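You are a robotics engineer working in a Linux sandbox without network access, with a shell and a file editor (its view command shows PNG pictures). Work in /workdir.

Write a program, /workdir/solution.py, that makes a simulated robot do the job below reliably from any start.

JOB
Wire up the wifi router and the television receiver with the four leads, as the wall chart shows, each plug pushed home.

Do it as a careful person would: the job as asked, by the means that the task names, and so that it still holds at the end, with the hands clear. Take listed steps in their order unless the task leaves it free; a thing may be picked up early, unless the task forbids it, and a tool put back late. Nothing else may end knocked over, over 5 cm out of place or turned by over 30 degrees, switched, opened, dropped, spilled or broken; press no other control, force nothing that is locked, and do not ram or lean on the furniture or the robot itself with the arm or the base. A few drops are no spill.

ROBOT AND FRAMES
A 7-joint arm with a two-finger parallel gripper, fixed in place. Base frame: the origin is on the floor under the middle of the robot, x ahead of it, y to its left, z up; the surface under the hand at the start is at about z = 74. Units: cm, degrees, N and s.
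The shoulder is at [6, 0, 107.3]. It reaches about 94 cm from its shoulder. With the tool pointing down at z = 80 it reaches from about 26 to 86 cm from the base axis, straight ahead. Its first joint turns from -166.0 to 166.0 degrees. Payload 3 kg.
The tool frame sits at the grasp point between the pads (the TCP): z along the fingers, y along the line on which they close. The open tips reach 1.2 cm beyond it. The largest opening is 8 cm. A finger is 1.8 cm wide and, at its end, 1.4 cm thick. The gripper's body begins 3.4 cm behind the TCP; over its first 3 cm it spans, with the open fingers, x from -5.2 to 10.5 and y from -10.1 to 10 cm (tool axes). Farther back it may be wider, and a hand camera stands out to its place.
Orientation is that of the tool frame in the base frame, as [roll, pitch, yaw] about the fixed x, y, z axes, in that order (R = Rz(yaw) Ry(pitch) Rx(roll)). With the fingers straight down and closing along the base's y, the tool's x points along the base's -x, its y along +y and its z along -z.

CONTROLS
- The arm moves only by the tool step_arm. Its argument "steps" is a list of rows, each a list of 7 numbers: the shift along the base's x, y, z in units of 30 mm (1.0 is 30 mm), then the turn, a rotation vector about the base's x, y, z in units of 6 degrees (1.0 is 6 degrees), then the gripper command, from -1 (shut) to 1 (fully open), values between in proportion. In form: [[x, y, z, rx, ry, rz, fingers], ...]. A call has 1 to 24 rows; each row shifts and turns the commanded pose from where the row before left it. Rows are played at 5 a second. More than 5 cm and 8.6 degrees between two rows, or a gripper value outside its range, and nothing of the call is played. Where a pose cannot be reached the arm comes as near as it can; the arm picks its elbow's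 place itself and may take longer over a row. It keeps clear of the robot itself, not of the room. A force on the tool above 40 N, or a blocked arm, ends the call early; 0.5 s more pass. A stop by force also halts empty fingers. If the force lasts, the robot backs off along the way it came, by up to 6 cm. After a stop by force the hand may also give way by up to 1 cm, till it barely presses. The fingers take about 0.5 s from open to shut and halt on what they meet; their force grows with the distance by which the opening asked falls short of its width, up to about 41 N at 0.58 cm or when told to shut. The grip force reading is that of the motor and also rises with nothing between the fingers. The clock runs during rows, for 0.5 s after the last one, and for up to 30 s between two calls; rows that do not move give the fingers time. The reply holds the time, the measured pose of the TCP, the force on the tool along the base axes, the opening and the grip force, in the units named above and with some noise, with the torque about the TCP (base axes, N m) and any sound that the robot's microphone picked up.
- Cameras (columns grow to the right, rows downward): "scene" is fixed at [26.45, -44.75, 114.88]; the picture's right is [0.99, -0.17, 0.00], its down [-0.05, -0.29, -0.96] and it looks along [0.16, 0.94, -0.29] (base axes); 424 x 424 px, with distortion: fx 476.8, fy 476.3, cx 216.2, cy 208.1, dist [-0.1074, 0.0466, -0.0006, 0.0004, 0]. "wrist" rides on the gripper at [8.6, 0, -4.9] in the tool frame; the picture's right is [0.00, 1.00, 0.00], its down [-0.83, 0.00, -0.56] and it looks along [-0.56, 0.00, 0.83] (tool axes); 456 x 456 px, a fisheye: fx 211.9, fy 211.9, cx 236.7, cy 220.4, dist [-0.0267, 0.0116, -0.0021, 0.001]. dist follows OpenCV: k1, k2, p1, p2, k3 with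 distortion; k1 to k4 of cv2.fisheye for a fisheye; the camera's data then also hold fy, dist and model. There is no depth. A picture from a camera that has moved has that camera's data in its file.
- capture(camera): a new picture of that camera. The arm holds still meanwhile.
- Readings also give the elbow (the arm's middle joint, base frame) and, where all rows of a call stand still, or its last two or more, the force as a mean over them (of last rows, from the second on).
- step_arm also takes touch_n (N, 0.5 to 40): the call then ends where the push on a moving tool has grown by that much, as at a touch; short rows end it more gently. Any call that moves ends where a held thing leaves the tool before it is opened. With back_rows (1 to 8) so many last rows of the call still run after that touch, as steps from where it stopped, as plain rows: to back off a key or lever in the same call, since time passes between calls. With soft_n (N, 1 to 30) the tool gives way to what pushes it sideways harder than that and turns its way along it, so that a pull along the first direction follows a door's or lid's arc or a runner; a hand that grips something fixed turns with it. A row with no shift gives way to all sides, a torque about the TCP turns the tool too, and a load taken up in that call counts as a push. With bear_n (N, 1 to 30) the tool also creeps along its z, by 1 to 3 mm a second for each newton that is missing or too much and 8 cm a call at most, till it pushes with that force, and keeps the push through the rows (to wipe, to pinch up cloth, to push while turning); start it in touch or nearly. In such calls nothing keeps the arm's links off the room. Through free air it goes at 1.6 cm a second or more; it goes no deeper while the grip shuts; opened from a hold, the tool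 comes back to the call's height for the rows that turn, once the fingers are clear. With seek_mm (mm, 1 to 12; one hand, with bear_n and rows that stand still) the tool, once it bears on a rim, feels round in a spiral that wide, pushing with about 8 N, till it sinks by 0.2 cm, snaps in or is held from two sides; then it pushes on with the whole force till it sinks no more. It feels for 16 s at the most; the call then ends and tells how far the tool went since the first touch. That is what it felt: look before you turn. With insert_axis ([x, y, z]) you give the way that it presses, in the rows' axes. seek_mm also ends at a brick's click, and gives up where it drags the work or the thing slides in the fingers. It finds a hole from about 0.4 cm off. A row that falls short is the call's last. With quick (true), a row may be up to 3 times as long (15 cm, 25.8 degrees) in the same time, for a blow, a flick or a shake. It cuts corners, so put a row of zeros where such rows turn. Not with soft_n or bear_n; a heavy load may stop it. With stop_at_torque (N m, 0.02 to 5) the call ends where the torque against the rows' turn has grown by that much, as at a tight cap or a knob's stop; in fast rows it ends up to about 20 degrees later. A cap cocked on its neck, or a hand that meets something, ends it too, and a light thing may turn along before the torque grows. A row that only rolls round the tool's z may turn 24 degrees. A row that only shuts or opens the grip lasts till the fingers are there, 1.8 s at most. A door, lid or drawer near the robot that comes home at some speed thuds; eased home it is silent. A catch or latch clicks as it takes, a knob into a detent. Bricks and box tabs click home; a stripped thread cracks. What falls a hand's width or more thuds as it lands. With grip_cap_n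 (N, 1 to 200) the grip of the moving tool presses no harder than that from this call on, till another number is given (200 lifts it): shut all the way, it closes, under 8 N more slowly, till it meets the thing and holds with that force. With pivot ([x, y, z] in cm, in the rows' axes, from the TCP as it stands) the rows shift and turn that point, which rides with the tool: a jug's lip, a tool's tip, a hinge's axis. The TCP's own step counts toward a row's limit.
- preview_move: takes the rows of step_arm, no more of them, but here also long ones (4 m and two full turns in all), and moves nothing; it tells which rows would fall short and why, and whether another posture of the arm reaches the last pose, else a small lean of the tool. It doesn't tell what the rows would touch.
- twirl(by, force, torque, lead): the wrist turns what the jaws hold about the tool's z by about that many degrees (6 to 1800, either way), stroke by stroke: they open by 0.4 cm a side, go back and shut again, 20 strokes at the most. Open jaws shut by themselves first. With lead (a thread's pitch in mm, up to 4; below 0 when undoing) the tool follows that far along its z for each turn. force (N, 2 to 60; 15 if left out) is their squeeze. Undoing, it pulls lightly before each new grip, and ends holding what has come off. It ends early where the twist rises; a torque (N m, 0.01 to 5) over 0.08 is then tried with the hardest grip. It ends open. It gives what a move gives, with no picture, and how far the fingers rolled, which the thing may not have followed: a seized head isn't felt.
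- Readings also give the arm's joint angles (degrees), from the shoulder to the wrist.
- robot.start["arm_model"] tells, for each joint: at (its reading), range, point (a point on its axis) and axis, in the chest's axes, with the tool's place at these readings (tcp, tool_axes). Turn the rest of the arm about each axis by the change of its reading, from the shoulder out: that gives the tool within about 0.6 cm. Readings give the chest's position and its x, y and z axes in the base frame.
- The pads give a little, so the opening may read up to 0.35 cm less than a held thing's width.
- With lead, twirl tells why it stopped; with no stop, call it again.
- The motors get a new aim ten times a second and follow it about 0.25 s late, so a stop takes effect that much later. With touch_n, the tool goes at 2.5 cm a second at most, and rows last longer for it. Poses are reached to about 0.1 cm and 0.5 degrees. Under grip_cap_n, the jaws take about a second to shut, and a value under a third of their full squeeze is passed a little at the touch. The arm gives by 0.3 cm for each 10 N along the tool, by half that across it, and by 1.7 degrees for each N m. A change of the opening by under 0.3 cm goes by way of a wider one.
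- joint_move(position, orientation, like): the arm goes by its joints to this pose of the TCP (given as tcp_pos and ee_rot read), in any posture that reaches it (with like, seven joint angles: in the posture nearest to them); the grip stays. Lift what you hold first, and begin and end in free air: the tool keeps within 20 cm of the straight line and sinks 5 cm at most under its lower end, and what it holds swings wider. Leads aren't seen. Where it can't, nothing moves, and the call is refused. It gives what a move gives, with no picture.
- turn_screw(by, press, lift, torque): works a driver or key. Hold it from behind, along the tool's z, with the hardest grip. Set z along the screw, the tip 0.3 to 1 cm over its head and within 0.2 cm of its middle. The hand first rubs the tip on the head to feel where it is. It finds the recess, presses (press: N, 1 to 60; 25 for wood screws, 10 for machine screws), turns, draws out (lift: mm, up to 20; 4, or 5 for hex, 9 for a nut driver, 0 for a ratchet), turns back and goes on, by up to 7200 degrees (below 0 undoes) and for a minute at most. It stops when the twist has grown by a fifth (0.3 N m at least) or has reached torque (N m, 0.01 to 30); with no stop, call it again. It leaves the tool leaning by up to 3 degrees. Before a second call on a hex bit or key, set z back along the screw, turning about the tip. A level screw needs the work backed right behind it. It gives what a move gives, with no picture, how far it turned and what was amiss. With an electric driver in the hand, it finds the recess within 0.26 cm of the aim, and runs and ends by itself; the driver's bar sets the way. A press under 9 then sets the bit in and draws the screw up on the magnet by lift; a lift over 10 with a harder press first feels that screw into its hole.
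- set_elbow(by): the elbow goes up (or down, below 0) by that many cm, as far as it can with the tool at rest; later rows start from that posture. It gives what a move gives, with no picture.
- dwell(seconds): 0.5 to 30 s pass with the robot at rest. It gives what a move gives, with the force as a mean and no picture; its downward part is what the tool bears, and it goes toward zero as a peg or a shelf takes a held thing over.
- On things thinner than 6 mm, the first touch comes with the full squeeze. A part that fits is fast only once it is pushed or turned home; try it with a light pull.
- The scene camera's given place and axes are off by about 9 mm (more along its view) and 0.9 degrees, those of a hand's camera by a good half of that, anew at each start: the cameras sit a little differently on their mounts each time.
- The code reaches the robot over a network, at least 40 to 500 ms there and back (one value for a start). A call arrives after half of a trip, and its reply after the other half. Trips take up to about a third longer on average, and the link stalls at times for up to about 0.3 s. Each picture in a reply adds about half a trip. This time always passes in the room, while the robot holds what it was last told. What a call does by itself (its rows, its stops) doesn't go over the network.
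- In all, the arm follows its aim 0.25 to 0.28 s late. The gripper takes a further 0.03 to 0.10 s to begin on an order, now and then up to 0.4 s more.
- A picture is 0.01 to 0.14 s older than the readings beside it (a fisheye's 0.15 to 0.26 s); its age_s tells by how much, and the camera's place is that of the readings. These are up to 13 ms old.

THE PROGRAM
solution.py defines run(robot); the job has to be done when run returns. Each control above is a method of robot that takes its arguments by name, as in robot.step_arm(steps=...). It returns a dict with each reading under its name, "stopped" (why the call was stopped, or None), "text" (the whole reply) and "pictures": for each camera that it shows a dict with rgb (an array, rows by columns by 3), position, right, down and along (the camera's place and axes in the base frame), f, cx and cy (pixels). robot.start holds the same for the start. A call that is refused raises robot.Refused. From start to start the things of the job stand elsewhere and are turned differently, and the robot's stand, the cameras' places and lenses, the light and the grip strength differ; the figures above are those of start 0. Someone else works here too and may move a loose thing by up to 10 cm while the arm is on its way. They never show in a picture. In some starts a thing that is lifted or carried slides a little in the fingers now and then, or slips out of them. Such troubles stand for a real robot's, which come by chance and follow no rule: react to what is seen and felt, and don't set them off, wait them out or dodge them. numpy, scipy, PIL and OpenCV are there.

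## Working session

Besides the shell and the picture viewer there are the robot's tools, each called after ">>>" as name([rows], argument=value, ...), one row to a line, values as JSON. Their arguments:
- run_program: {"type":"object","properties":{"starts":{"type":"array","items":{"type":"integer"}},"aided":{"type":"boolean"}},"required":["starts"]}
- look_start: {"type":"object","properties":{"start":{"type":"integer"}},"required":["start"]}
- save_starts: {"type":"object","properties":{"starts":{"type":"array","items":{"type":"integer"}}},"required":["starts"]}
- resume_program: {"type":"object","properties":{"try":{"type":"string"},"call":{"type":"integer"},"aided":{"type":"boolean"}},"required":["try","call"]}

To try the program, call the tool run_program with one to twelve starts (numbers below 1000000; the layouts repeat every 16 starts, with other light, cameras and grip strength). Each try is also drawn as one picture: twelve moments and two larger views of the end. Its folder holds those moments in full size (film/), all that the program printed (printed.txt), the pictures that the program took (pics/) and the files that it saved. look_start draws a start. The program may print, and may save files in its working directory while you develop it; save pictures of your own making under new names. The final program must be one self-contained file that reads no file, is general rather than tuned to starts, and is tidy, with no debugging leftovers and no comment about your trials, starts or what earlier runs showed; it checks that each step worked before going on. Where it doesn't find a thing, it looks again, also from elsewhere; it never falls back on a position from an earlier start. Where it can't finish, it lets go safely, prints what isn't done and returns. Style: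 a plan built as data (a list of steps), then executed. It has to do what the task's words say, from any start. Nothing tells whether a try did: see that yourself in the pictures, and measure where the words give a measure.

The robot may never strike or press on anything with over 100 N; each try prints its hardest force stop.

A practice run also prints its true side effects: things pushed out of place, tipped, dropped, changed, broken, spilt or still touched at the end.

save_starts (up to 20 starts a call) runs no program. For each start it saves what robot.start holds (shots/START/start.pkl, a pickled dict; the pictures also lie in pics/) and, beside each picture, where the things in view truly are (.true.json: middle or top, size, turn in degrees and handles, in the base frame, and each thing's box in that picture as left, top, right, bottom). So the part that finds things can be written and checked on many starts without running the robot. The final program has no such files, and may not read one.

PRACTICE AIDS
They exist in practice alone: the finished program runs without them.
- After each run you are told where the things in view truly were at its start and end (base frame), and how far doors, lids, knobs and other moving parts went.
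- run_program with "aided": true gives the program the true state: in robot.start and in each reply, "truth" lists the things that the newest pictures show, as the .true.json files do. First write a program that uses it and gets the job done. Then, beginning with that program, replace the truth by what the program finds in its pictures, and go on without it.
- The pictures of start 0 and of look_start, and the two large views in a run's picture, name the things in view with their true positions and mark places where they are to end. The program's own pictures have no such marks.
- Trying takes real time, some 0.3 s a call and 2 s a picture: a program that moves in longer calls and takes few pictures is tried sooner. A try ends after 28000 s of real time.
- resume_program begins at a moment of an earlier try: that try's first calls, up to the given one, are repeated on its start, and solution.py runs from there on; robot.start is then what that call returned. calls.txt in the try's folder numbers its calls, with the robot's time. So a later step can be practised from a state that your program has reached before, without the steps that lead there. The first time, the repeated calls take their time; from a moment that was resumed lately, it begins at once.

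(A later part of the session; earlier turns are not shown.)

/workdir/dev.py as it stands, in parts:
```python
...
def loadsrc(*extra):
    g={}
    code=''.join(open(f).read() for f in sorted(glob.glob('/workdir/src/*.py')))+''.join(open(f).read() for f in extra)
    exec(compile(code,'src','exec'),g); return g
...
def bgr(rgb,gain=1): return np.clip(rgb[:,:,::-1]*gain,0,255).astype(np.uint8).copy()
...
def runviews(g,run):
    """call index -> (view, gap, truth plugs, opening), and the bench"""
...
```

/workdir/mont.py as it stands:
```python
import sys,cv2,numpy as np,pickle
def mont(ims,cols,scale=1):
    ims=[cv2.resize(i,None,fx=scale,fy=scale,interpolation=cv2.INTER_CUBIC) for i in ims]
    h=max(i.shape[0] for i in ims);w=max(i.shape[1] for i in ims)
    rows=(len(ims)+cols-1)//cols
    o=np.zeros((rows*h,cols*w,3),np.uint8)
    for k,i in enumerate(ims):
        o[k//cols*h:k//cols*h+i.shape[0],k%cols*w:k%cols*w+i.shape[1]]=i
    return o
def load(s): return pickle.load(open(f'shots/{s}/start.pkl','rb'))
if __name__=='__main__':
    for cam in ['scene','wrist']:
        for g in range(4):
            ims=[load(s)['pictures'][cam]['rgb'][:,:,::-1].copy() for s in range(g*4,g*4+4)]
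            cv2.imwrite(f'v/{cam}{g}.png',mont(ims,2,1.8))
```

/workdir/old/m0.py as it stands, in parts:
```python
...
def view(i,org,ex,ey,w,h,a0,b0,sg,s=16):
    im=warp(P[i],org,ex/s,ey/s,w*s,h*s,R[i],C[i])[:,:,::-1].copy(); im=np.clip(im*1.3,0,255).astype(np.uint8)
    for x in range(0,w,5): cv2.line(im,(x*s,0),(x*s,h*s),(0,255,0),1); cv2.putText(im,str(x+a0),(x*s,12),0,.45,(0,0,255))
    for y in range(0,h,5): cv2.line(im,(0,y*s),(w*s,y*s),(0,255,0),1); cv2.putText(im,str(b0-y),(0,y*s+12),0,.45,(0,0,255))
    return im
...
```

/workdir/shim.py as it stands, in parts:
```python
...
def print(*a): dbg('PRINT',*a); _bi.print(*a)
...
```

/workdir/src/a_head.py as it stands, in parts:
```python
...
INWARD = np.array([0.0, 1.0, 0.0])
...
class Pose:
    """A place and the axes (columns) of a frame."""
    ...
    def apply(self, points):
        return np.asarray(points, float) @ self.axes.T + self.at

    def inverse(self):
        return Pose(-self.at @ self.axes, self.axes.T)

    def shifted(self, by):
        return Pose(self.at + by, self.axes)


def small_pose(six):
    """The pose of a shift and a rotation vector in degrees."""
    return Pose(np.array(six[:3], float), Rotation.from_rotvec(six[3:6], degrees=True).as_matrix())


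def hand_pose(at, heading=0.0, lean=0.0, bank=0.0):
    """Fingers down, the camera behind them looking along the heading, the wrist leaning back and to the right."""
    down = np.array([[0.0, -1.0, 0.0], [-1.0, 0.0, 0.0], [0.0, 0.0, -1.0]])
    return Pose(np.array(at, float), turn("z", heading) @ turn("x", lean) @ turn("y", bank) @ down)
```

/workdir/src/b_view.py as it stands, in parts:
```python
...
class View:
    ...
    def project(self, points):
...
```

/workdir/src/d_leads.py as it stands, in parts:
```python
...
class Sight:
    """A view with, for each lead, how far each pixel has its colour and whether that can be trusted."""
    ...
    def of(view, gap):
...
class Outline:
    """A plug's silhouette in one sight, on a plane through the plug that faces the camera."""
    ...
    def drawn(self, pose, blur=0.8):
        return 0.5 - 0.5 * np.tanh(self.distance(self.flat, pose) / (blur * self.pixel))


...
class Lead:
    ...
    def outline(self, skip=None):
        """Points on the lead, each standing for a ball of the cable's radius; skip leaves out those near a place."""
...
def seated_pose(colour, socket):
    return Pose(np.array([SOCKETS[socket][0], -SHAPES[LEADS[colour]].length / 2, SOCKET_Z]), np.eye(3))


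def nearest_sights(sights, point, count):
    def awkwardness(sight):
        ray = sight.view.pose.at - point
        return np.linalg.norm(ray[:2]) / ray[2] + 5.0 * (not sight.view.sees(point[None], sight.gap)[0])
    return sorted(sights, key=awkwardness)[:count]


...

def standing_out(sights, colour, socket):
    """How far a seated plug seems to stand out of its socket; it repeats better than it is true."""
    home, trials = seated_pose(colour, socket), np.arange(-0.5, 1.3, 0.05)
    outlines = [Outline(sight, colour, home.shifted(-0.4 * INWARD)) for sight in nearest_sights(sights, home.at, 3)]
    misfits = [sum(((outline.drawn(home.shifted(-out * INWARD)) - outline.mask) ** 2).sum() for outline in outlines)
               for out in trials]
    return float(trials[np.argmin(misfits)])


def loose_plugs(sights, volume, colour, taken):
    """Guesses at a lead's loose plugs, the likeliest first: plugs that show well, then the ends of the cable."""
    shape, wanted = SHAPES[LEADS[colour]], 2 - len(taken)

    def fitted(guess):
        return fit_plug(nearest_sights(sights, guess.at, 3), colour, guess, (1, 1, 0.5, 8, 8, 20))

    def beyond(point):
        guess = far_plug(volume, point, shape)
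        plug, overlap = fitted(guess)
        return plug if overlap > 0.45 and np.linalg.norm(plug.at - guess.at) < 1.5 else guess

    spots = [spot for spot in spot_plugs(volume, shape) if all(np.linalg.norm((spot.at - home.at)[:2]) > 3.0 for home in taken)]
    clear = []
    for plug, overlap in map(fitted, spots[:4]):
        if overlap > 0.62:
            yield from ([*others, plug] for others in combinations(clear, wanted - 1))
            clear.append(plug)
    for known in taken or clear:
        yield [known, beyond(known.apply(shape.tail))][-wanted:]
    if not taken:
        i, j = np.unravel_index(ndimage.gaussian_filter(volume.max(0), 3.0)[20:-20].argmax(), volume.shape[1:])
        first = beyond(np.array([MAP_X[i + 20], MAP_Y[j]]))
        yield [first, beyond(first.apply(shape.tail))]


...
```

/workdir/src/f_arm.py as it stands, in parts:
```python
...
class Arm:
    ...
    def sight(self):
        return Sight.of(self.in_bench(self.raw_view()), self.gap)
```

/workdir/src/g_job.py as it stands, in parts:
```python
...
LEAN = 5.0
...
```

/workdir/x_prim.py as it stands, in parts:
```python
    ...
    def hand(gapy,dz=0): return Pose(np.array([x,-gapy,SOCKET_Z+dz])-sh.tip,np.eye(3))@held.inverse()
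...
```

```bash
cd /workdir && cat > t_end.py <<'EOF'
from dev import *
g=loadsrc(); globals().update(g)
# true end poses of the plugs relative to their seats (aided runs)
for run in sys.argv[1:]:
    L=pickle.load(open(run+'/rec.pkl','rb')); B=Pose(*pickle.load(open(run+'/cal.pkl','rb'))[0]); out={}
    for n,k,r in L[-16:]:
        for t in r.get('truth') or []:
            if 'plug' in t['name']:
                p=B.inverse().apply(t['centre']); out[round(p[0])]=(p,t.get('tilt'))
    y0=np.median([p[1] for p,_ in out.values()])
    print(run[5:],'N',max(r.get('gripper_force',0) for _,_,r in L),' '.join('%d:%+.2f/%s'%(x,p[1]-y0,t) for x,(p,t) in sorted(out.items())))
EOF
python t_end.py runs/012_* runs/011_start{16,26,27,22}; python - <<'EOF'
from dev import *
g=loadsrc(); ims=[]
for run,lo,hi in (('runs/012_start41',208,217),('runs/011_start26',256,262)):
    V,B=runviews(g,run)
    for k in V:
        v,gap,T=V[k]
        if lo<k<hi and gap<2.2:
            print(run,k,gap,[(v.hand.inverse().apply(t[1]).round(2),t[3]) for t in T if np.linalg.norm(t[1]-v.hand.at)<3])
            c=v.project(v.hand.at).round().astype(int); ims.append(cv2.resize(bgr(v.rgb[c[1]-90:c[1]+40,c[0]-55:c[0]+55][::-1,::-1],1.5),None,fx=2.5,fy=2.5,interpolation=cv2.INTER_CUBIC))
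cv2.imwrite('v/a.png',mont(ims,4))
L=pickle.load(open('runs/012_start41/rec.pkl','rb'))
for i in range(210,217):
    n,k,r=L[i]
    if n=='step_arm': print(i,len(k['steps']),r['time_s'],r['force'],r['ft_torque'],r['finger_gap'],r['gripper_force'],r['stopped'])
EOF
```

```text
012_start23 N 24.6 -31:+0.14/90 -21:-0.07/94 -10:-0.07/90 -5:+0.14/90 5:+0.07/89 10:-0.14/87 21:-0.07/90 31:+0.07/89
012_start34 N 22.5 -31:+0.11/90 -21:-0.10/90 -10:-0.04/90 -5:+0.04/89 5:+0.10/90 10:-0.11/90 21:-0.11/90 31:+0.10/92
012_start35 N 25.6 -31:+0.18/91 -21:-0.03/90 -10:-0.04/90 -5:+0.03/89 5:+0.10/91 10:-0.04/89 21:-0.05/90 31:+0.16/90
012_start38 N 26.7 -31:+0.16/90 -21:-0.06/90 -10:-0.06/90 -5:+0.08/89 5:+0.07/90 10:-0.14/90 21:-0.08/90 31:+0.06/90
012_start41 N 37.7 -31:+0.07/90 -21:-0.07/89 -10:-0.07/90 -5:+0.07/92 5:+0.14/91 10:-0.21/94 21:-0.21/95 31:+0.14/92
012_start42 N 27.5 -31:+0.12/90 -21:-0.08/89 -10:-0.08/89 -5:+0.14/89 5:+0.07/89 10:-0.07/90 21:-0.14/95 31:+0.15/89
012_start43 N 30.7 -31:+0.03/90 -21:-0.11/94 -10:-0.03/89 -5:+0.11/90 5:+0.11/89 10:-0.10/89 21:-0.09/89 31:+0.12/90
012_start46 N 29.8 -31:+0.15/90 -21:-0.06/88 -10:-0.07/89 -5:+0.07/89 5:+0.07/89 10:-0.14/87 21:-0.07/90 31:+0.06/92
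011_start16 N 33.6 -31:+0.06/90 -21:-0.08/89 -10:-0.07/89 -5:+0.07/90 5:+0.08/89 10:-0.13/90 21:-0.06/88 31:+0.09/90
011_start26 N 34.9 -31:+0.14/90 -21:-0.07/90 -10:-0.07/89 -5:+0.14/89 5:+0.07/92 10:-0.07/89 21:-0.07/89 31:+0.14/90
011_start27 N 38.6 -31:+0.07/90 -21:-0.07/89 -10:-0.07/89 -5:+0.14/89 5:+0.07/90 10:-0.14/89 21:-0.14/90 31:+0.07/90
011_start22 N 28.7 -31:+0.07/90 -21:-0.07/90 -10:-0.28/90 -5:+0.07/89 5:+0.07/89 10:-0.14/89 21:-0.14/90 31:+0.08/90
runs/012_start41 212 1.52 [(array([-0.3 ,  0.01,  0.87]), 90)]
runs/012_start41 216 1.51 [(array([-0.31,  0.03,  1.17]), 111)]
runs/011_start26 259 1.57 [(array([-0.39, -0.04,  0.64]), 90)]
runs/011_start26 261 1.57 [(array([-0.38, -0.  ,  0.74]), 97)]
210 11 448.2 [0.5, 0.3, 0.3] [0.01, 0.0, 0.0] 2.47 0.1 None
211 3 450.0 [0.1, 0.0, -0.3] [-0.01, 0.02, 0.03] 1.52 37.0 None
213 24 460.8 [-0.6, 0.5, -0.4] [0.01, 0.01, 0.0] 1.52 37.1 None
214 24 471.1 [0.5, 0.7, 0.5] [0.0, 0.02, 0.0] 1.52 37.1 None
215 10 475.1 [0.2, -0.6, 0.0] [-0.01, 0.0, -0.08] 1.51 37.2 None
```

View /workdir/v/a.png

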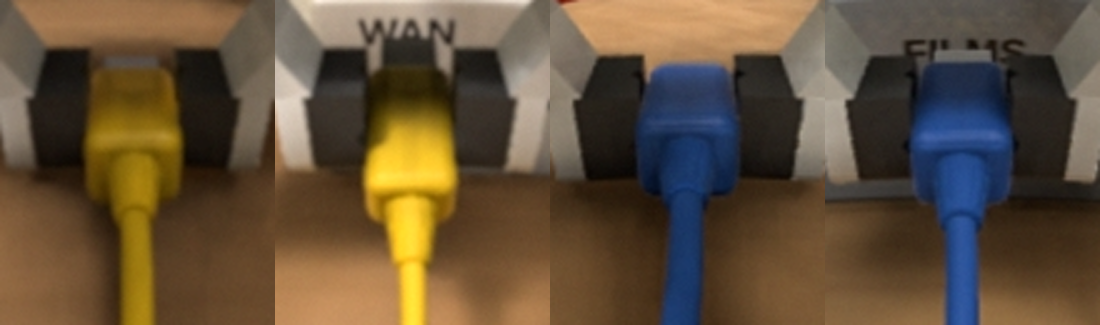

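```bash
cd /workdir && cat > t_depth.py <<'EOF'
from dev import *
g=loadsrc(); globals().update(g)
def series(run):
    L=pickle.load(open(run+'/rec.pkl','rb')); B=Pose(*pickle.load(open(run+'/cal.pkl','rb'))[0]); out={}
    for i,(n,k,r) in enumerate(L):
        if n!='capture': continue
        for t in r.get('truth') or []:
            if 'plug' in t['name']:
                p=B.inverse().apply(t['centre'])
                if p[1]>-2.6 and p[2]>3 and p[2]<4.2:
                    s=out.setdefault(round(p[0]),[]); v=(round(p[1],2),t.get('tilt'))
                    if not s or s[-1][1]!=v[0]: s.append((i,*v))
    return out
if __name__=='__main__':
  for run in sys.argv[1:]:
    for x,s in series(run).items():
        ys=[a[1] for a in s]
        if len(sys.argv)==2 or max(ys)-ys[-1]>.1: print(run[5:],x,[(a,float(b),c) for a,b,c in s][:9])
EOF
python t_depth.py runs/011_start22; echo; python t_depth.py runs/010_start{1,2,6,8,9,15} runs/011_start{16,19,20,21,24,26,27,28,29,30} ; grep -e push -e drag runs/011_start22/dbg.txt | cut -c1-120; python - <<'EOF'
import pickle
L=pickle.load(open('/workdir/runs/011_start22/rec.pkl','rb'))
for i in range(50,56):
    n,k,r=L[i]
    if n=='step_arm': print(i,len(k['steps']),{a:b for a,b in k.items() if a not in('steps','insert_axis')},r['tcp_pos'],r['force'],r['finger_gap'])
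print([t for t in L[70][2].get('truth',L[69][2].get('truth')) if 'plug' in t['name']][:1])
EOF
```

```text
011_start22 -10 [(58, -1.56, 89), (81, -1.78, 90)]
011_start22 -21 [(114, -1.56, 89)]
011_start22 21 [(147, -1.63, 89)]
011_start22 10 [(203, -1.63, 89)]
011_start22 -31 [(237, -1.35, 89), (395, -1.42, 90)]
011_start22 -5 [(315, -1.42, 88)]
011_start22 31 [(372, -1.42, 89)]
011_start22 5 [(427, -1.42, 89)]

[53 111s] push panel POWER True True 1.22 [-0.08, 0.05, 0.01]
[70 141s] drag ('red', [-15.3, -15.6, 0.3], 49, 4.0, [6.9, -4.0])
[109 235s] push router POWER True True 1.24 [-0.07, -0.03, -0.04]
[142 302s] push receiver VIDEO True True 1.99 [-0.08, 0.16, 0.02]
[159 332s] drag ('black', [12.1, -12.4, 0.3], 24, 4.0, [-0.0, -2.0])
[198 420s] push panel SCREEN True True 2.03 [-0.07, 0.12, 0.02]
[233 507s] push router WAN True True 1.52 [-0.09, -0.02, 0.02]
[249 535s] drag ('yellow', [-12.9, -19.9, 0.4], 65, 4.0, [-10.4, -6.0])
[272 590s] drag ('yellow', [-11.9, -27.4, 0.5], -60, 4.0, [3.9, 1.0])
[311 683s] push panel WIFI True True 1.54 [-0.11, 0.0, 0.02]
[327 712s] drag ('blue', [-3.8, -21.0, 0.3], 31, 4.0, [32.0, 0.0])
[367 816s] push receiver LAN True True 1.54 [-0.08, 0.07, 0.02]
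[384 846s] drag ('blue', [2.0, -21.6, 0.3], 75, 0.3, [5.8, -1.6])
[423 936s] push panel FILMS True True 1.53 [-0.07, -0.0, -0.0]
50 4 {'touch_n': 4.0} [24.96, 59.2, 78.62] [0.6, 0.4, 1.1] 1.22
51 6 {'touch_n': 4.0} [25.69, 59.96, 78.63] [1.2, 0.0, 0.5] 1.22
52 5 {'touch_n': 2.5} [26.2, 60.49, 78.6] [1.0, 0.0, -0.9] 1.22
53 2 {'bear_n': 18.0, 'seek_mm': 4} [26.85, 61.14, 78.64] [-0.1, 0.5, -0.1] 1.22
54 3 {} [26.85, 61.14, 78.64] [0.6, -1.1, 0.7] 2.16
55 4 {} [24.63, 58.95, 85.97] [-0.2, -0.6, 0.0] 2.16
[{'name': 'yellow plug', 'centre': [27.5, 42.7, 74.7], 'size': [1.6, 1.5, 5.4], 'yaw': -47.0, 'tilt': 90, 'foot_top_z': [74.0, 75.5]}]
```

```bash
cd /workdir && python - <<'EOF'
p='src/d_leads.py'; s=open(p).read()
i=s.index('def standing_out'); j=s.index('def loose_plugs')
s=s[:i]+'''def best_pose(outlines, poses):
    """The number of the pose that fits the silhouettes best."""
    return int(np.argmin([sum(((outline.drawn(pose) - outline.mask) ** 2).sum() for outline in outlines) for pose in poses]))


def standing_out(sights, colour, socket):
    """How far a seated plug seems to stand out of its socket; it repeats better than it is true."""
    home, trials = seated_pose(colour, socket), np.arange(-0.5, 1.3, 0.025)
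    outlines = [Outline(sight, colour, home.shifted(-0.4 * INWARD)) for sight in nearest_sights(sights, home.at, 3)]
    return float(trials[best_pose(outlines, [home.shifted(-out * INWARD) for out in trials])])


def droop(sight, colour, held):
    """By what angle the tail of the plug in the fingers seems to hang; it repeats better than it is true."""
    front, trials = small_pose([0, 1.0, 0, 0, 0, 0]), np.arange(-25.0, 25.5, 0.5)
    plug = sight.view.hand @ held
    poses = [plug @ front @ small_pose([0, 0, 0, angle, 0, 0]) @ front.inverse() for angle in trials]
    return float(trials[best_pose([Outline(sight, colour, plug)], poses)])


'''+s[j:]
open(p,'w').write(s)
EOF
cat > t_droop.py <<'EOF'
from dev import *
g=loadsrc(); globals().update(g)
R={}
for run in sys.argv[1:]:
    V,B=runviews(g,run); prev=None
    for k,(v,gap,T) in V.items():
        if not 1.1<gap<2.15 or k<40: continue
        T=[t for t in T if np.linalg.norm(t[1]-v.hand.at)<2]
        if not T: prev=None; continue
        c,at,_,tilt=T[0]
        if v.hand.at[2]<2.2:
            held=Pose(v.hand.inverse().apply(at)*[1,0,1],hand_pose((0,0,0),0,LEAN).axes.T); prev=(k,c,droop(Sight.of(v,gap),c,held),tilt)
        elif prev and prev[1]==c and k-prev[0]<8 and v.hand.at[2]>6:
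            d=droop(Sight.of(v,gap),c,held); R.setdefault(c,[]).append((prev[2],d,tilt-prev[3],run[-2:],k)); prev=None
for c,r in R.items():
    a=np.array([x[:3] for x in r]); e=a[:,1]-a[:,0]-a[:,2]
    print(c,len(r),'first',np.percentile(a[:,0],[0,50,100]),'second',np.percentile(a[:,1]-a[:,2],[0,50,100]),'diff',np.percentile(e,[0,10,50,90,100]).round(1),[x for x in r if abs(x[2])>3])
EOF
(python t_droop.py runs/011_start* > v/o1.txt 2>&1 & python t_droop.py runs/012_start* runs/010_start{1,2,6,8,9,15} > v/o2.txt 2>&1; wait); cat v/o1.txt v/o2.txt
```

```text
red 24 first [-6.  -1.5 14.5] second [-7.   -2.25  7.  ] diff [-11.   -4.8  -0.5   1.8   4. ] [(-1.5, 4.5, 4, '21', 82)]
black 24 first [-23.    1.5  22.5] second [-4.5  -1.25  3.  ] diff [-20.5  -5.4  -3.    1.2  25.5] []
blue 24 first [-4.   -0.25 23.  ] second [-8.   -1.25 23.5 ] diff [-30.   -6.6   0.    4.2  24.5] [(22.0, -1.0, 7, '26', 261)]
yellow 22 first [-3.    2.75 25.  ] second [-4.5   4.75 25.  ] diff [-4.  -2.5  0.   6.7 19.5] []
red 29 first [-7. -3. 17.] second [-6.5 -3.5  9.5] diff [-21.   -4.5   0.    1.    8.5] []
black 28 first [-6.5   0.75  7.5 ] second [-6.5 -2.   6. ] diff [-10.5  -6.6  -1.2   0.7   4. ] []
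blue 28 first [-5.5  0.5 19. ] second [-7.5  2.5 18.5] diff [-9.  -4.5 -0.5  7.1 20.5] [(-3.0, -2.5, 5, '15', 249)]
yellow 30 first [-4.  1. 25.] second [-8.  4. 25.] diff [-21.5  -4.1   0.    6.7  22. ] [(8.0, 25.0, 21, '41', 216), (25.0, 25.0, 16, '41', 323), (-3.0, -3.0, 5, '15', 181)]
```

```bash
cd /workdir && wc -l src/*.py shim.py inject.py && cat src/a_head.py src/b_view.py src/c_bench.py
```

```text
  107 src/a_head.py
   84 src/b_view.py
  147 src/c_bench.py
  412 src/d_leads.py
  201 src/e_plan.py
   96 src/f_arm.py
  379 src/g_job.py
   82 shim.py
   23 inject.py
 1531 total
"""Wire the router and the television receiver to the network panel as the wall chart shows.

Lengths are in cm and angles in degrees. The bench frame has its origin on the desk under the
panel's middle socket: x runs along the boxes to the right, y into the wall and z up. A heading
is a turn about z, zero facing the wall.
"""
from dataclasses import dataclass, field, replace
from functools import cache
from itertools import combinations

import cv2
import numpy as np
from scipy import ndimage, sparse
from scipy.sparse.csgraph import dijkstra
from scipy.optimize import least_squares
from scipy.spatial import cKDTree
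from scipy.spatial.transform import Rotation

UP = np.array([0.0, 0.0, 1.0])
INWARD = np.array([0.0, 1.0, 0.0])
ROUGH_DESK_Z = 74.0

# The equipment, in the bench frame.
SOCKET_Z = 3.6
SOCKETS = {
    "router WAN": (-31.0, "network"), "router LAN": (-26.0, "network"), "router POWER": (-21.0, "power"),
    "panel POWER": (-10.0, "power"), "panel WIFI": (-5.0, "network"), "panel PHONE": (0.0, "network"),
    "panel FILMS": (5.0, "network"), "panel SCREEN": (10.0, "video"),
    "receiver VIDEO": (21.0, "video"), "receiver USB": (26.0, "usb"), "receiver LAN": (31.0, "network"),
}
MOUTHS = {"network": (1.4, 1.0), "power": (0.75, 0.75), "video": (1.6, 0.62), "usb": (1.45, 0.65)}
WALL_Y = 10.5
CHART_SCALE = 0.818
CHART_LINES_Z = (17.2, 18.3)
CHART_INKS = {"red": (0.1, 1.0, 1.0), "black": (1.0, 1.0, 1.0), "yellow": (0.0, 0.2, 1.0), "blue": (1.0, 0.5, 0.0)}

# Coarse look of the bench: x range, y range, z range, samples along each, brightness, warmth.
PATCHES = [
    ((-32, -20), (1.5, 6.5), (7, 7), (6, 3, 1), 1.0, 0.2),
    ((-32, -20), (0, 0), (1.5, 5.5), (6, 1, 2), 0.8, 0.3),
    ((-11, 11), (1.5, 6.5), (7.5, 7.5), (8, 3, 1), 0.6, 0.0),
    ((-11, 11), (0, 0), (1.5, 5.5), (8, 1, 2), 0.4, 0.2),
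    ((20, 32), (1.5, 6.5), (7, 7), (6, 3, 1), 0.2, 0.1),
    ((20, 32), (0, 0), (1.5, 5.5), (6, 1, 2), 0.15, 0.4),
    ((-42, 42), (-26, -2), (0, 0), (12, 4, 1), 0.5, 1.0),
    ((-40, 40), (-1.5, -1.5), (0, 0), (16, 1, 1), 0.45, 1.0),
    ((-40, 40), (WALL_Y, WALL_Y), (9.5, 9.5), (16, 1, 1), 0.65, 0.3),
    ((-27, 27), (WALL_Y, WALL_Y), (15, 15), (10, 1, 1), 0.7, 0.3),
    ((-9, 9), (WALL_Y, WALL_Y), (21, 24), (4, 1, 2), 0.35, 0.2),
    ((17, 26), (WALL_Y, WALL_Y), (21, 24), (4, 1, 2), 0.18, 0.2),
]


class Trouble(Exception):
    """A step did not work out."""


def turn(axis, degrees):
    return Rotation.from_euler(axis, degrees, degrees=True).as_matrix()


def wrap(degrees):
    return (degrees + 180.0) % 360.0 - 180.0


def unit(vector):
    return vector / (np.linalg.norm(vector, axis=-1, keepdims=True) + 1e-12)


def cross(a, b):
    return a[..., 0] * b[..., 1] - a[..., 1] * b[..., 0]


def heading_of(direction):
    return np.degrees(np.arctan2(-direction[..., 0], direction[..., 1]))


@dataclass(frozen=True)
class Pose:
    """A place and the axes (columns) of a frame."""
    at: np.ndarray
    axes: np.ndarray

    def __matmul__(self, other):
        return Pose(self.apply(other.at), self.axes @ other.axes)

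    def apply(self, points):
        return np.asarray(points, float) @ self.axes.T + self.at

    def inverse(self):
        return Pose(-self.at @ self.axes, self.axes.T)

    def shifted(self, by):
        return Pose(self.at + by, self.axes)


def small_pose(six):
    """The pose of a shift and a rotation vector in degrees."""
    return Pose(np.array(six[:3], float), Rotation.from_rotvec(six[3:6], degrees=True).as_matrix())


def hand_pose(at, heading=0.0, lean=0.0, bank=0.0):
    """Fingers down, the camera behind them looking along the heading, the wrist leaning back and to the right."""
    down = np.array([[0.0, -1.0, 0.0], [-1.0, 0.0, 0.0], [0.0, 0.0, -1.0]])
    return Pose(np.array(at, float), turn("z", heading) @ turn("x", lean) @ turn("y", bank) @ down)


# ---------------------------------------------------------------------------------- pictures

@dataclass(frozen=True)
class View:
    """A picture with its lens and the pose of its camera."""
    rgb: np.ndarray
    lens: dict
    pose: Pose
    hand: Pose = None

    @staticmethod
    def of(picture, hand=None):
        left, _, right = np.linalg.svd(np.array([picture[k] for k in ("right", "down", "along")], float).T)
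        lens = {k: picture.get(k) for k in ("f", "fy", "cx", "cy", "dist", "model")}
        return View(np.asarray(picture["rgb"], np.float32), lens,
                    Pose(np.array(picture["position"], float), left @ right), hand)

    def project(self, points):
        local = (np.asarray(points, float) - self.pose.at) @ self.pose.axes
        x, y, z = local[..., 0], local[..., 1], local[..., 2]
        k = self.lens["dist"] if self.lens["dist"] is not None else np.zeros(5)
        if self.lens["model"] == "fisheye":
            radius = np.hypot(x, y) + 1e-9
            angle = np.arctan2(radius, z)
            square = angle * angle
            scale = angle * (1 + square * (k[0] + square * (k[1] + square * (k[2] + square * k[3])))) / radius
        else:
            z = np.maximum(z, 1e-3)
            square = np.minimum((x * x + y * y) / (z * z), 1.0)
            scale = (1 + square * (k[0] + square * k[1])) / z
        return np.stack([x * scale * self.lens["f"] + self.lens["cx"],
                         y * scale * (self.lens["fy"] or self.lens["f"]) + self.lens["cy"]], -1)

    def inside(self, pixels):
        rows, columns = self.rgb.shape[:2]
        x, y = pixels[..., 0], pixels[..., 1]
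        within = (x > 1) & (y > 1) & (x < columns - 2) & (y < rows - 2)
        if self.lens["model"] == "fisheye":
            within &= np.hypot(x - self.lens["cx"], y - self.lens["cy"]) < 1.06 * self.lens["f"]
        return within

    def sees(self, points, gap=None):
        """Whether points are in the picture and, with the fingers' gap given, not behind the hand."""
        seen = self.inside(self.project(points))
        if self.hand is not None and gap is not None:
            into_hand = self.hand.inverse()
            eye = into_hand.apply(self.pose.at)
            ray = into_hand.apply(points) - eye
            seen &= ray[..., 2] > -0.27 * ray[..., 0]
            for x in (1.2, -1.2):
                _, y, z = np.moveaxis(eye + ray * ((x - eye[0]) / np.minimum(ray[..., :1], -1e-6)), -1, 0)
                outer = gap / 2 + 1.8 + np.clip(-0.6 - z, 0.0, 3.0)
                seen &= ~((z < 1.65) & (np.abs(y) > gap / 2 - 0.4) & (np.abs(y) < outer))
        return seen

    def rays(self):
        """The direction of each pixel of a fisheye picture."""
        rows, columns = np.indices(self.rgb.shape[:2])
        flat = np.dstack([(columns - self.lens["cx"]) / self.lens["f"],
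                          (rows - self.lens["cy"]) / (self.lens["fy"] or self.lens["f"])])
        angles = np.linspace(0.0, 1.7, 200)
        radii = angles * np.polyval([*self.lens["dist"][3::-1], 1.0], angles ** 2)
        angle = np.interp(np.linalg.norm(flat, axis=-1, keepdims=True), radii, angles)
        return np.dstack([unit(flat) * np.sin(angle), np.cos(angle)]) @ self.pose.axes.T

    def sample(self, points, image=None, how=cv2.INTER_LINEAR):
        """The image at a 2D array of points."""
        pixels = self.project(points).astype(np.float32)
        return cv2.remap(self.rgb if image is None else image, pixels[..., 0], pixels[..., 1], how)


def grid(xs, ys, zs):
    return np.stack(np.meshgrid(xs, ys, zs, indexing="ij"), -1).squeeze()


def peak(score):
    """The place of a 2D array's maximum, to a fraction of a cell, and its value."""
    i, j = np.unravel_index(score.argmax(), score.shape)
    if not (0 < i < score.shape[0] - 1 and 0 < j < score.shape[1] - 1):
        return np.array([i, j], float), 0.0
    lines = score[i - 1:i + 2, j], score[i, j - 1:j + 2]
    return np.array([i, j]) + [0.5 * (a - c) / min(a - 2 * b + c, -1e-9) for a, b, c in lines], score[i, j]


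# ---------------------------------------------------------------------------------- the bench

def bench_likeness(views, places):
    """How well the pictures fit a bench at each place (x, y, heading), from -1 to 1."""
    points, wanted = [], []
    for xs, ys, zs, counts, brightness, warmth in PATCHES:
        patch = grid(*(np.linspace(*span, count) for span, count in zip((xs, ys, zs), counts))).reshape(-1, 3)
        points.append(patch)
        wanted.append(np.tile([np.log(brightness), warmth], (len(patch), 1)))
    points, wanted = np.vstack(points), np.vstack(wanted).astype(np.float32)
    total, weight = np.zeros(len(places)), np.zeros(len(places))
    for view in views:
        logs = np.log(cv2.GaussianBlur(view.rgb, (0, 0), 1.5) + 8.0)
        tones = np.dstack([logs.mean(2), logs[..., 0] - logs[..., 2]])
        for first in range(0, len(places), 2000):
            part = slice(first, first + 2000)
            x, y, heading = places[part].T[..., None]
            cos, sin = np.cos(np.radians(heading)), np.sin(np.radians(heading))
            world = np.stack(np.broadcast_arrays(x + cos * points[:, 0] - sin * points[:, 1],
                                                 y + sin * points[:, 0] + cos * points[:, 1],
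                                                 ROUGH_DESK_Z + points[:, 2]), -1)
            pixels = view.project(world).astype(np.float32)
            seen = view.inside(pixels)
            if view.hand is not None:
                seen &= pixels[..., 1] < view.lens["cy"] + 0.7 * view.lens["f"]
            seen = seen[..., None].astype(np.float32)
            count = seen.sum(1, keepdims=True) + 1e-3
            found = cv2.remap(tones, pixels[..., 0], pixels[..., 1], cv2.INTER_LINEAR)
            a, b = ((v - (v * seen).sum(1, keepdims=True) / count) * seen for v in (found, wanted))
            match = (a * b).sum(1) / np.sqrt(((a * a).sum(1) + 1.0) * ((b * b).sum(1) + 1.0))
            share = count.ravel() / len(points)
            total[part] += match.mean(1) * share
            weight[part] += share
    return total / np.maximum(weight, 0.6 * len(views))


def locate_bench(views):
    """Search all round the robot for the row of boxes; gives its pose in the base frame and the fit."""
    aside, ahead, heading = grid(np.arange(-45, 46, 3.0), np.arange(39, 94, 3.0),
                                 np.arange(-180, 180, 5.0)).reshape(-1, 3).T
    cos, sin = np.cos(np.radians(heading)), np.sin(np.radians(heading))
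    places = np.c_[cos * aside - sin * ahead, sin * aside + cos * ahead, heading]
    steps = grid(*[np.arange(-2.0, 3.0)] * 3).reshape(-1, 3)
    for keep, size in ((20, 1.2), (3, 0.5), (1, 0.25)):
        best = places[np.argsort(-bench_likeness(views, places))[:keep]]
        places = (best[:, None] + steps * size).reshape(-1, 3)
    fits = bench_likeness(views, places)
    x, y, heading = places[fits.argmax()]
    return Pose(np.array([x, y, ROUGH_DESK_Z]), turn("z", heading)), fits.max()


CELL = 0.05


def socket_likeness(view, name, reach, depth=0.0):
    """How much each place (x, z) within reach of a socket's own looks like that socket."""
    x, kind = SOCKETS[name]
    width, height = MOUTHS[kind]
    half_x, half_z, margin = 25, 19, int(round(reach / CELL))
    across, up = np.abs(grid(np.arange(-half_x, half_x + 1), np.arange(-half_z, half_z + 1), 0)[..., :2]
                        * CELL).transpose(2, 0, 1)
    beyond = np.hypot(across, up) - width / 2 if kind == "power" else np.maximum(across - width / 2, up - height / 2)
    outlined = name.startswith("receiver")
    pattern = np.exp(-(beyond / 0.07) ** 2) if outlined else np.clip(0.5 + beyond / CELL, 0, 1)
    ray = np.array([x, depth, SOCKET_Z]) - view.pose.at
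    blur = 0.7 * np.linalg.norm(ray) / view.lens["f"] / CELL
    pattern = ndimage.gaussian_filter(pattern, blur * np.hypot(ray[[0, 2]], ray[1]) / ray[1], mode="nearest")
    points = grid(x + CELL * np.arange(-half_x - margin, half_x + margin + 1), depth,
                  SOCKET_Z + CELL * np.arange(-half_z - margin, half_z + margin + 1))
    patch = view.sample(points, view.rgb.mean(2), cv2.INTER_CUBIC)
    return cv2.matchTemplate(patch, pattern.astype(np.float32), cv2.TM_CCOEFF_NORMED)


def match_socket_row(view):
    """How the whole row of sockets is shifted and turned from where it is thought to be, and how well it fits."""
    best, reach, step = (0.0, np.zeros(6)), 6.0, 0.5
    margin = int(round(reach / CELL))
    names = [name for name in SOCKETS if not name.startswith("receiver")]

    @cache
    def likeness(name, steps):
        fits = socket_likeness(view, name, reach, steps * step)[:, margin - 35:margin + 36]
        return (ndimage.maximum_filter(fits, 5) + fits) / 2

    for depth in np.arange(-5.0, 5.1, step):
        for heading in np.arange(-5.0, 5.1, 1.0):
            slope = np.tan(np.radians(heading))
            place, fit = peak(np.mean([likeness(name, round((depth + slope * SOCKETS[name][0]) / step)) for name in names], 0))
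            if fit > best[0]:
                best = fit, np.array([(place[0] - margin) * CELL, depth, (place[1] - 35) * CELL, 0, 0, heading])
    return small_pose(best[1]), best[0]


def find_sockets(view, reach, gap):
    """The pixel of each socket that shows clearly."""
    found = {}
    for name, (x, _) in SOCKETS.items():
        centre = np.array([x, 0.0, SOCKET_Z])
        ray = centre - view.pose.at
        around = centre + grid([-1.2, 0, 1.2], 0, [-0.9, 0.9]).reshape(-1, 3)
        if np.linalg.norm(ray) > 32 or unit(ray)[1] < 0.55 or not view.sees(around, gap).all():
            continue
        place, fit = peak(socket_likeness(view, name, reach))
        if fit > (0.55 if name.startswith("receiver") else 0.75):
            aside, up = place * CELL - reach
            found[name] = view.project(centre + [aside, 0.0, up])
    return found


def fit_bench(sightings, bench):
    """Fit the bench's pose and the hand camera's seat to sockets seen in views (base frame)."""
    def poses(values):
        return bench @ small_pose([*values[:3], 0, 0, values[3]]), small_pose(values[4:])

    def misfit(values):
        frame, seat = poses(values)
        errors = [(replace(view, pose=view.pose @ seat).project(
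            frame.apply([[SOCKETS[name][0], 0.0, SOCKET_Z] for name in found])) - list(found.values())).ravel()
            for view, found in sightings]
        expected = [(frame.at[2] - ROUGH_DESK_Z) / 1.0, *(values[4:7] / 0.8), *(values[7:] / 0.8)]
        return np.concatenate([*errors, 0.3 * np.array(expected)])

    result = least_squares(misfit, np.zeros(10), loss="soft_l1", f_scale=0.4)
    return *poses(result.x), float(np.median(np.abs(result.fun[:-7])))


def chart_line(view, name):
    """The colour of the line that the wall chart draws down from a socket, or None."""
    x = CHART_SCALE * SOCKETS[name][0]
    strip = np.log(view.sample(grid(np.arange(x - 1.1, x + 1.1, 0.1), WALL_Y, np.linspace(*CHART_LINES_Z, 6))) + 10.0)
    ink = np.quantile(strip.reshape(-1, 3), 0.75, axis=0) - strip
    strength = np.sort(ink.max(2), 1)[:, 1]
    if strength.max() < 0.3:
        return None
    absorbed = unit(ink[strength.argmax()].mean(0))
    return max(CHART_INKS, key=lambda colour: absorbed @ unit(np.array(CHART_INKS[colour])))


def read_chart(views):
    """For each lead its two sockets, the left one first; None unless the reading makes sense."""
    lines = {name: chart_line(min(views, key=lambda view: abs(view.pose.at[0] - CHART_SCALE * x)), name)
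             for name, (x, _) in SOCKETS.items()}
    wiring = {colour: [name for name in SOCKETS if lines[name] == colour] for colour in LEADS}
    fits = all([SOCKETS[name][1] for name in names] == [LEADS[colour]] * 2 for colour, names in wiring.items())
    return wiring if fits else None
```

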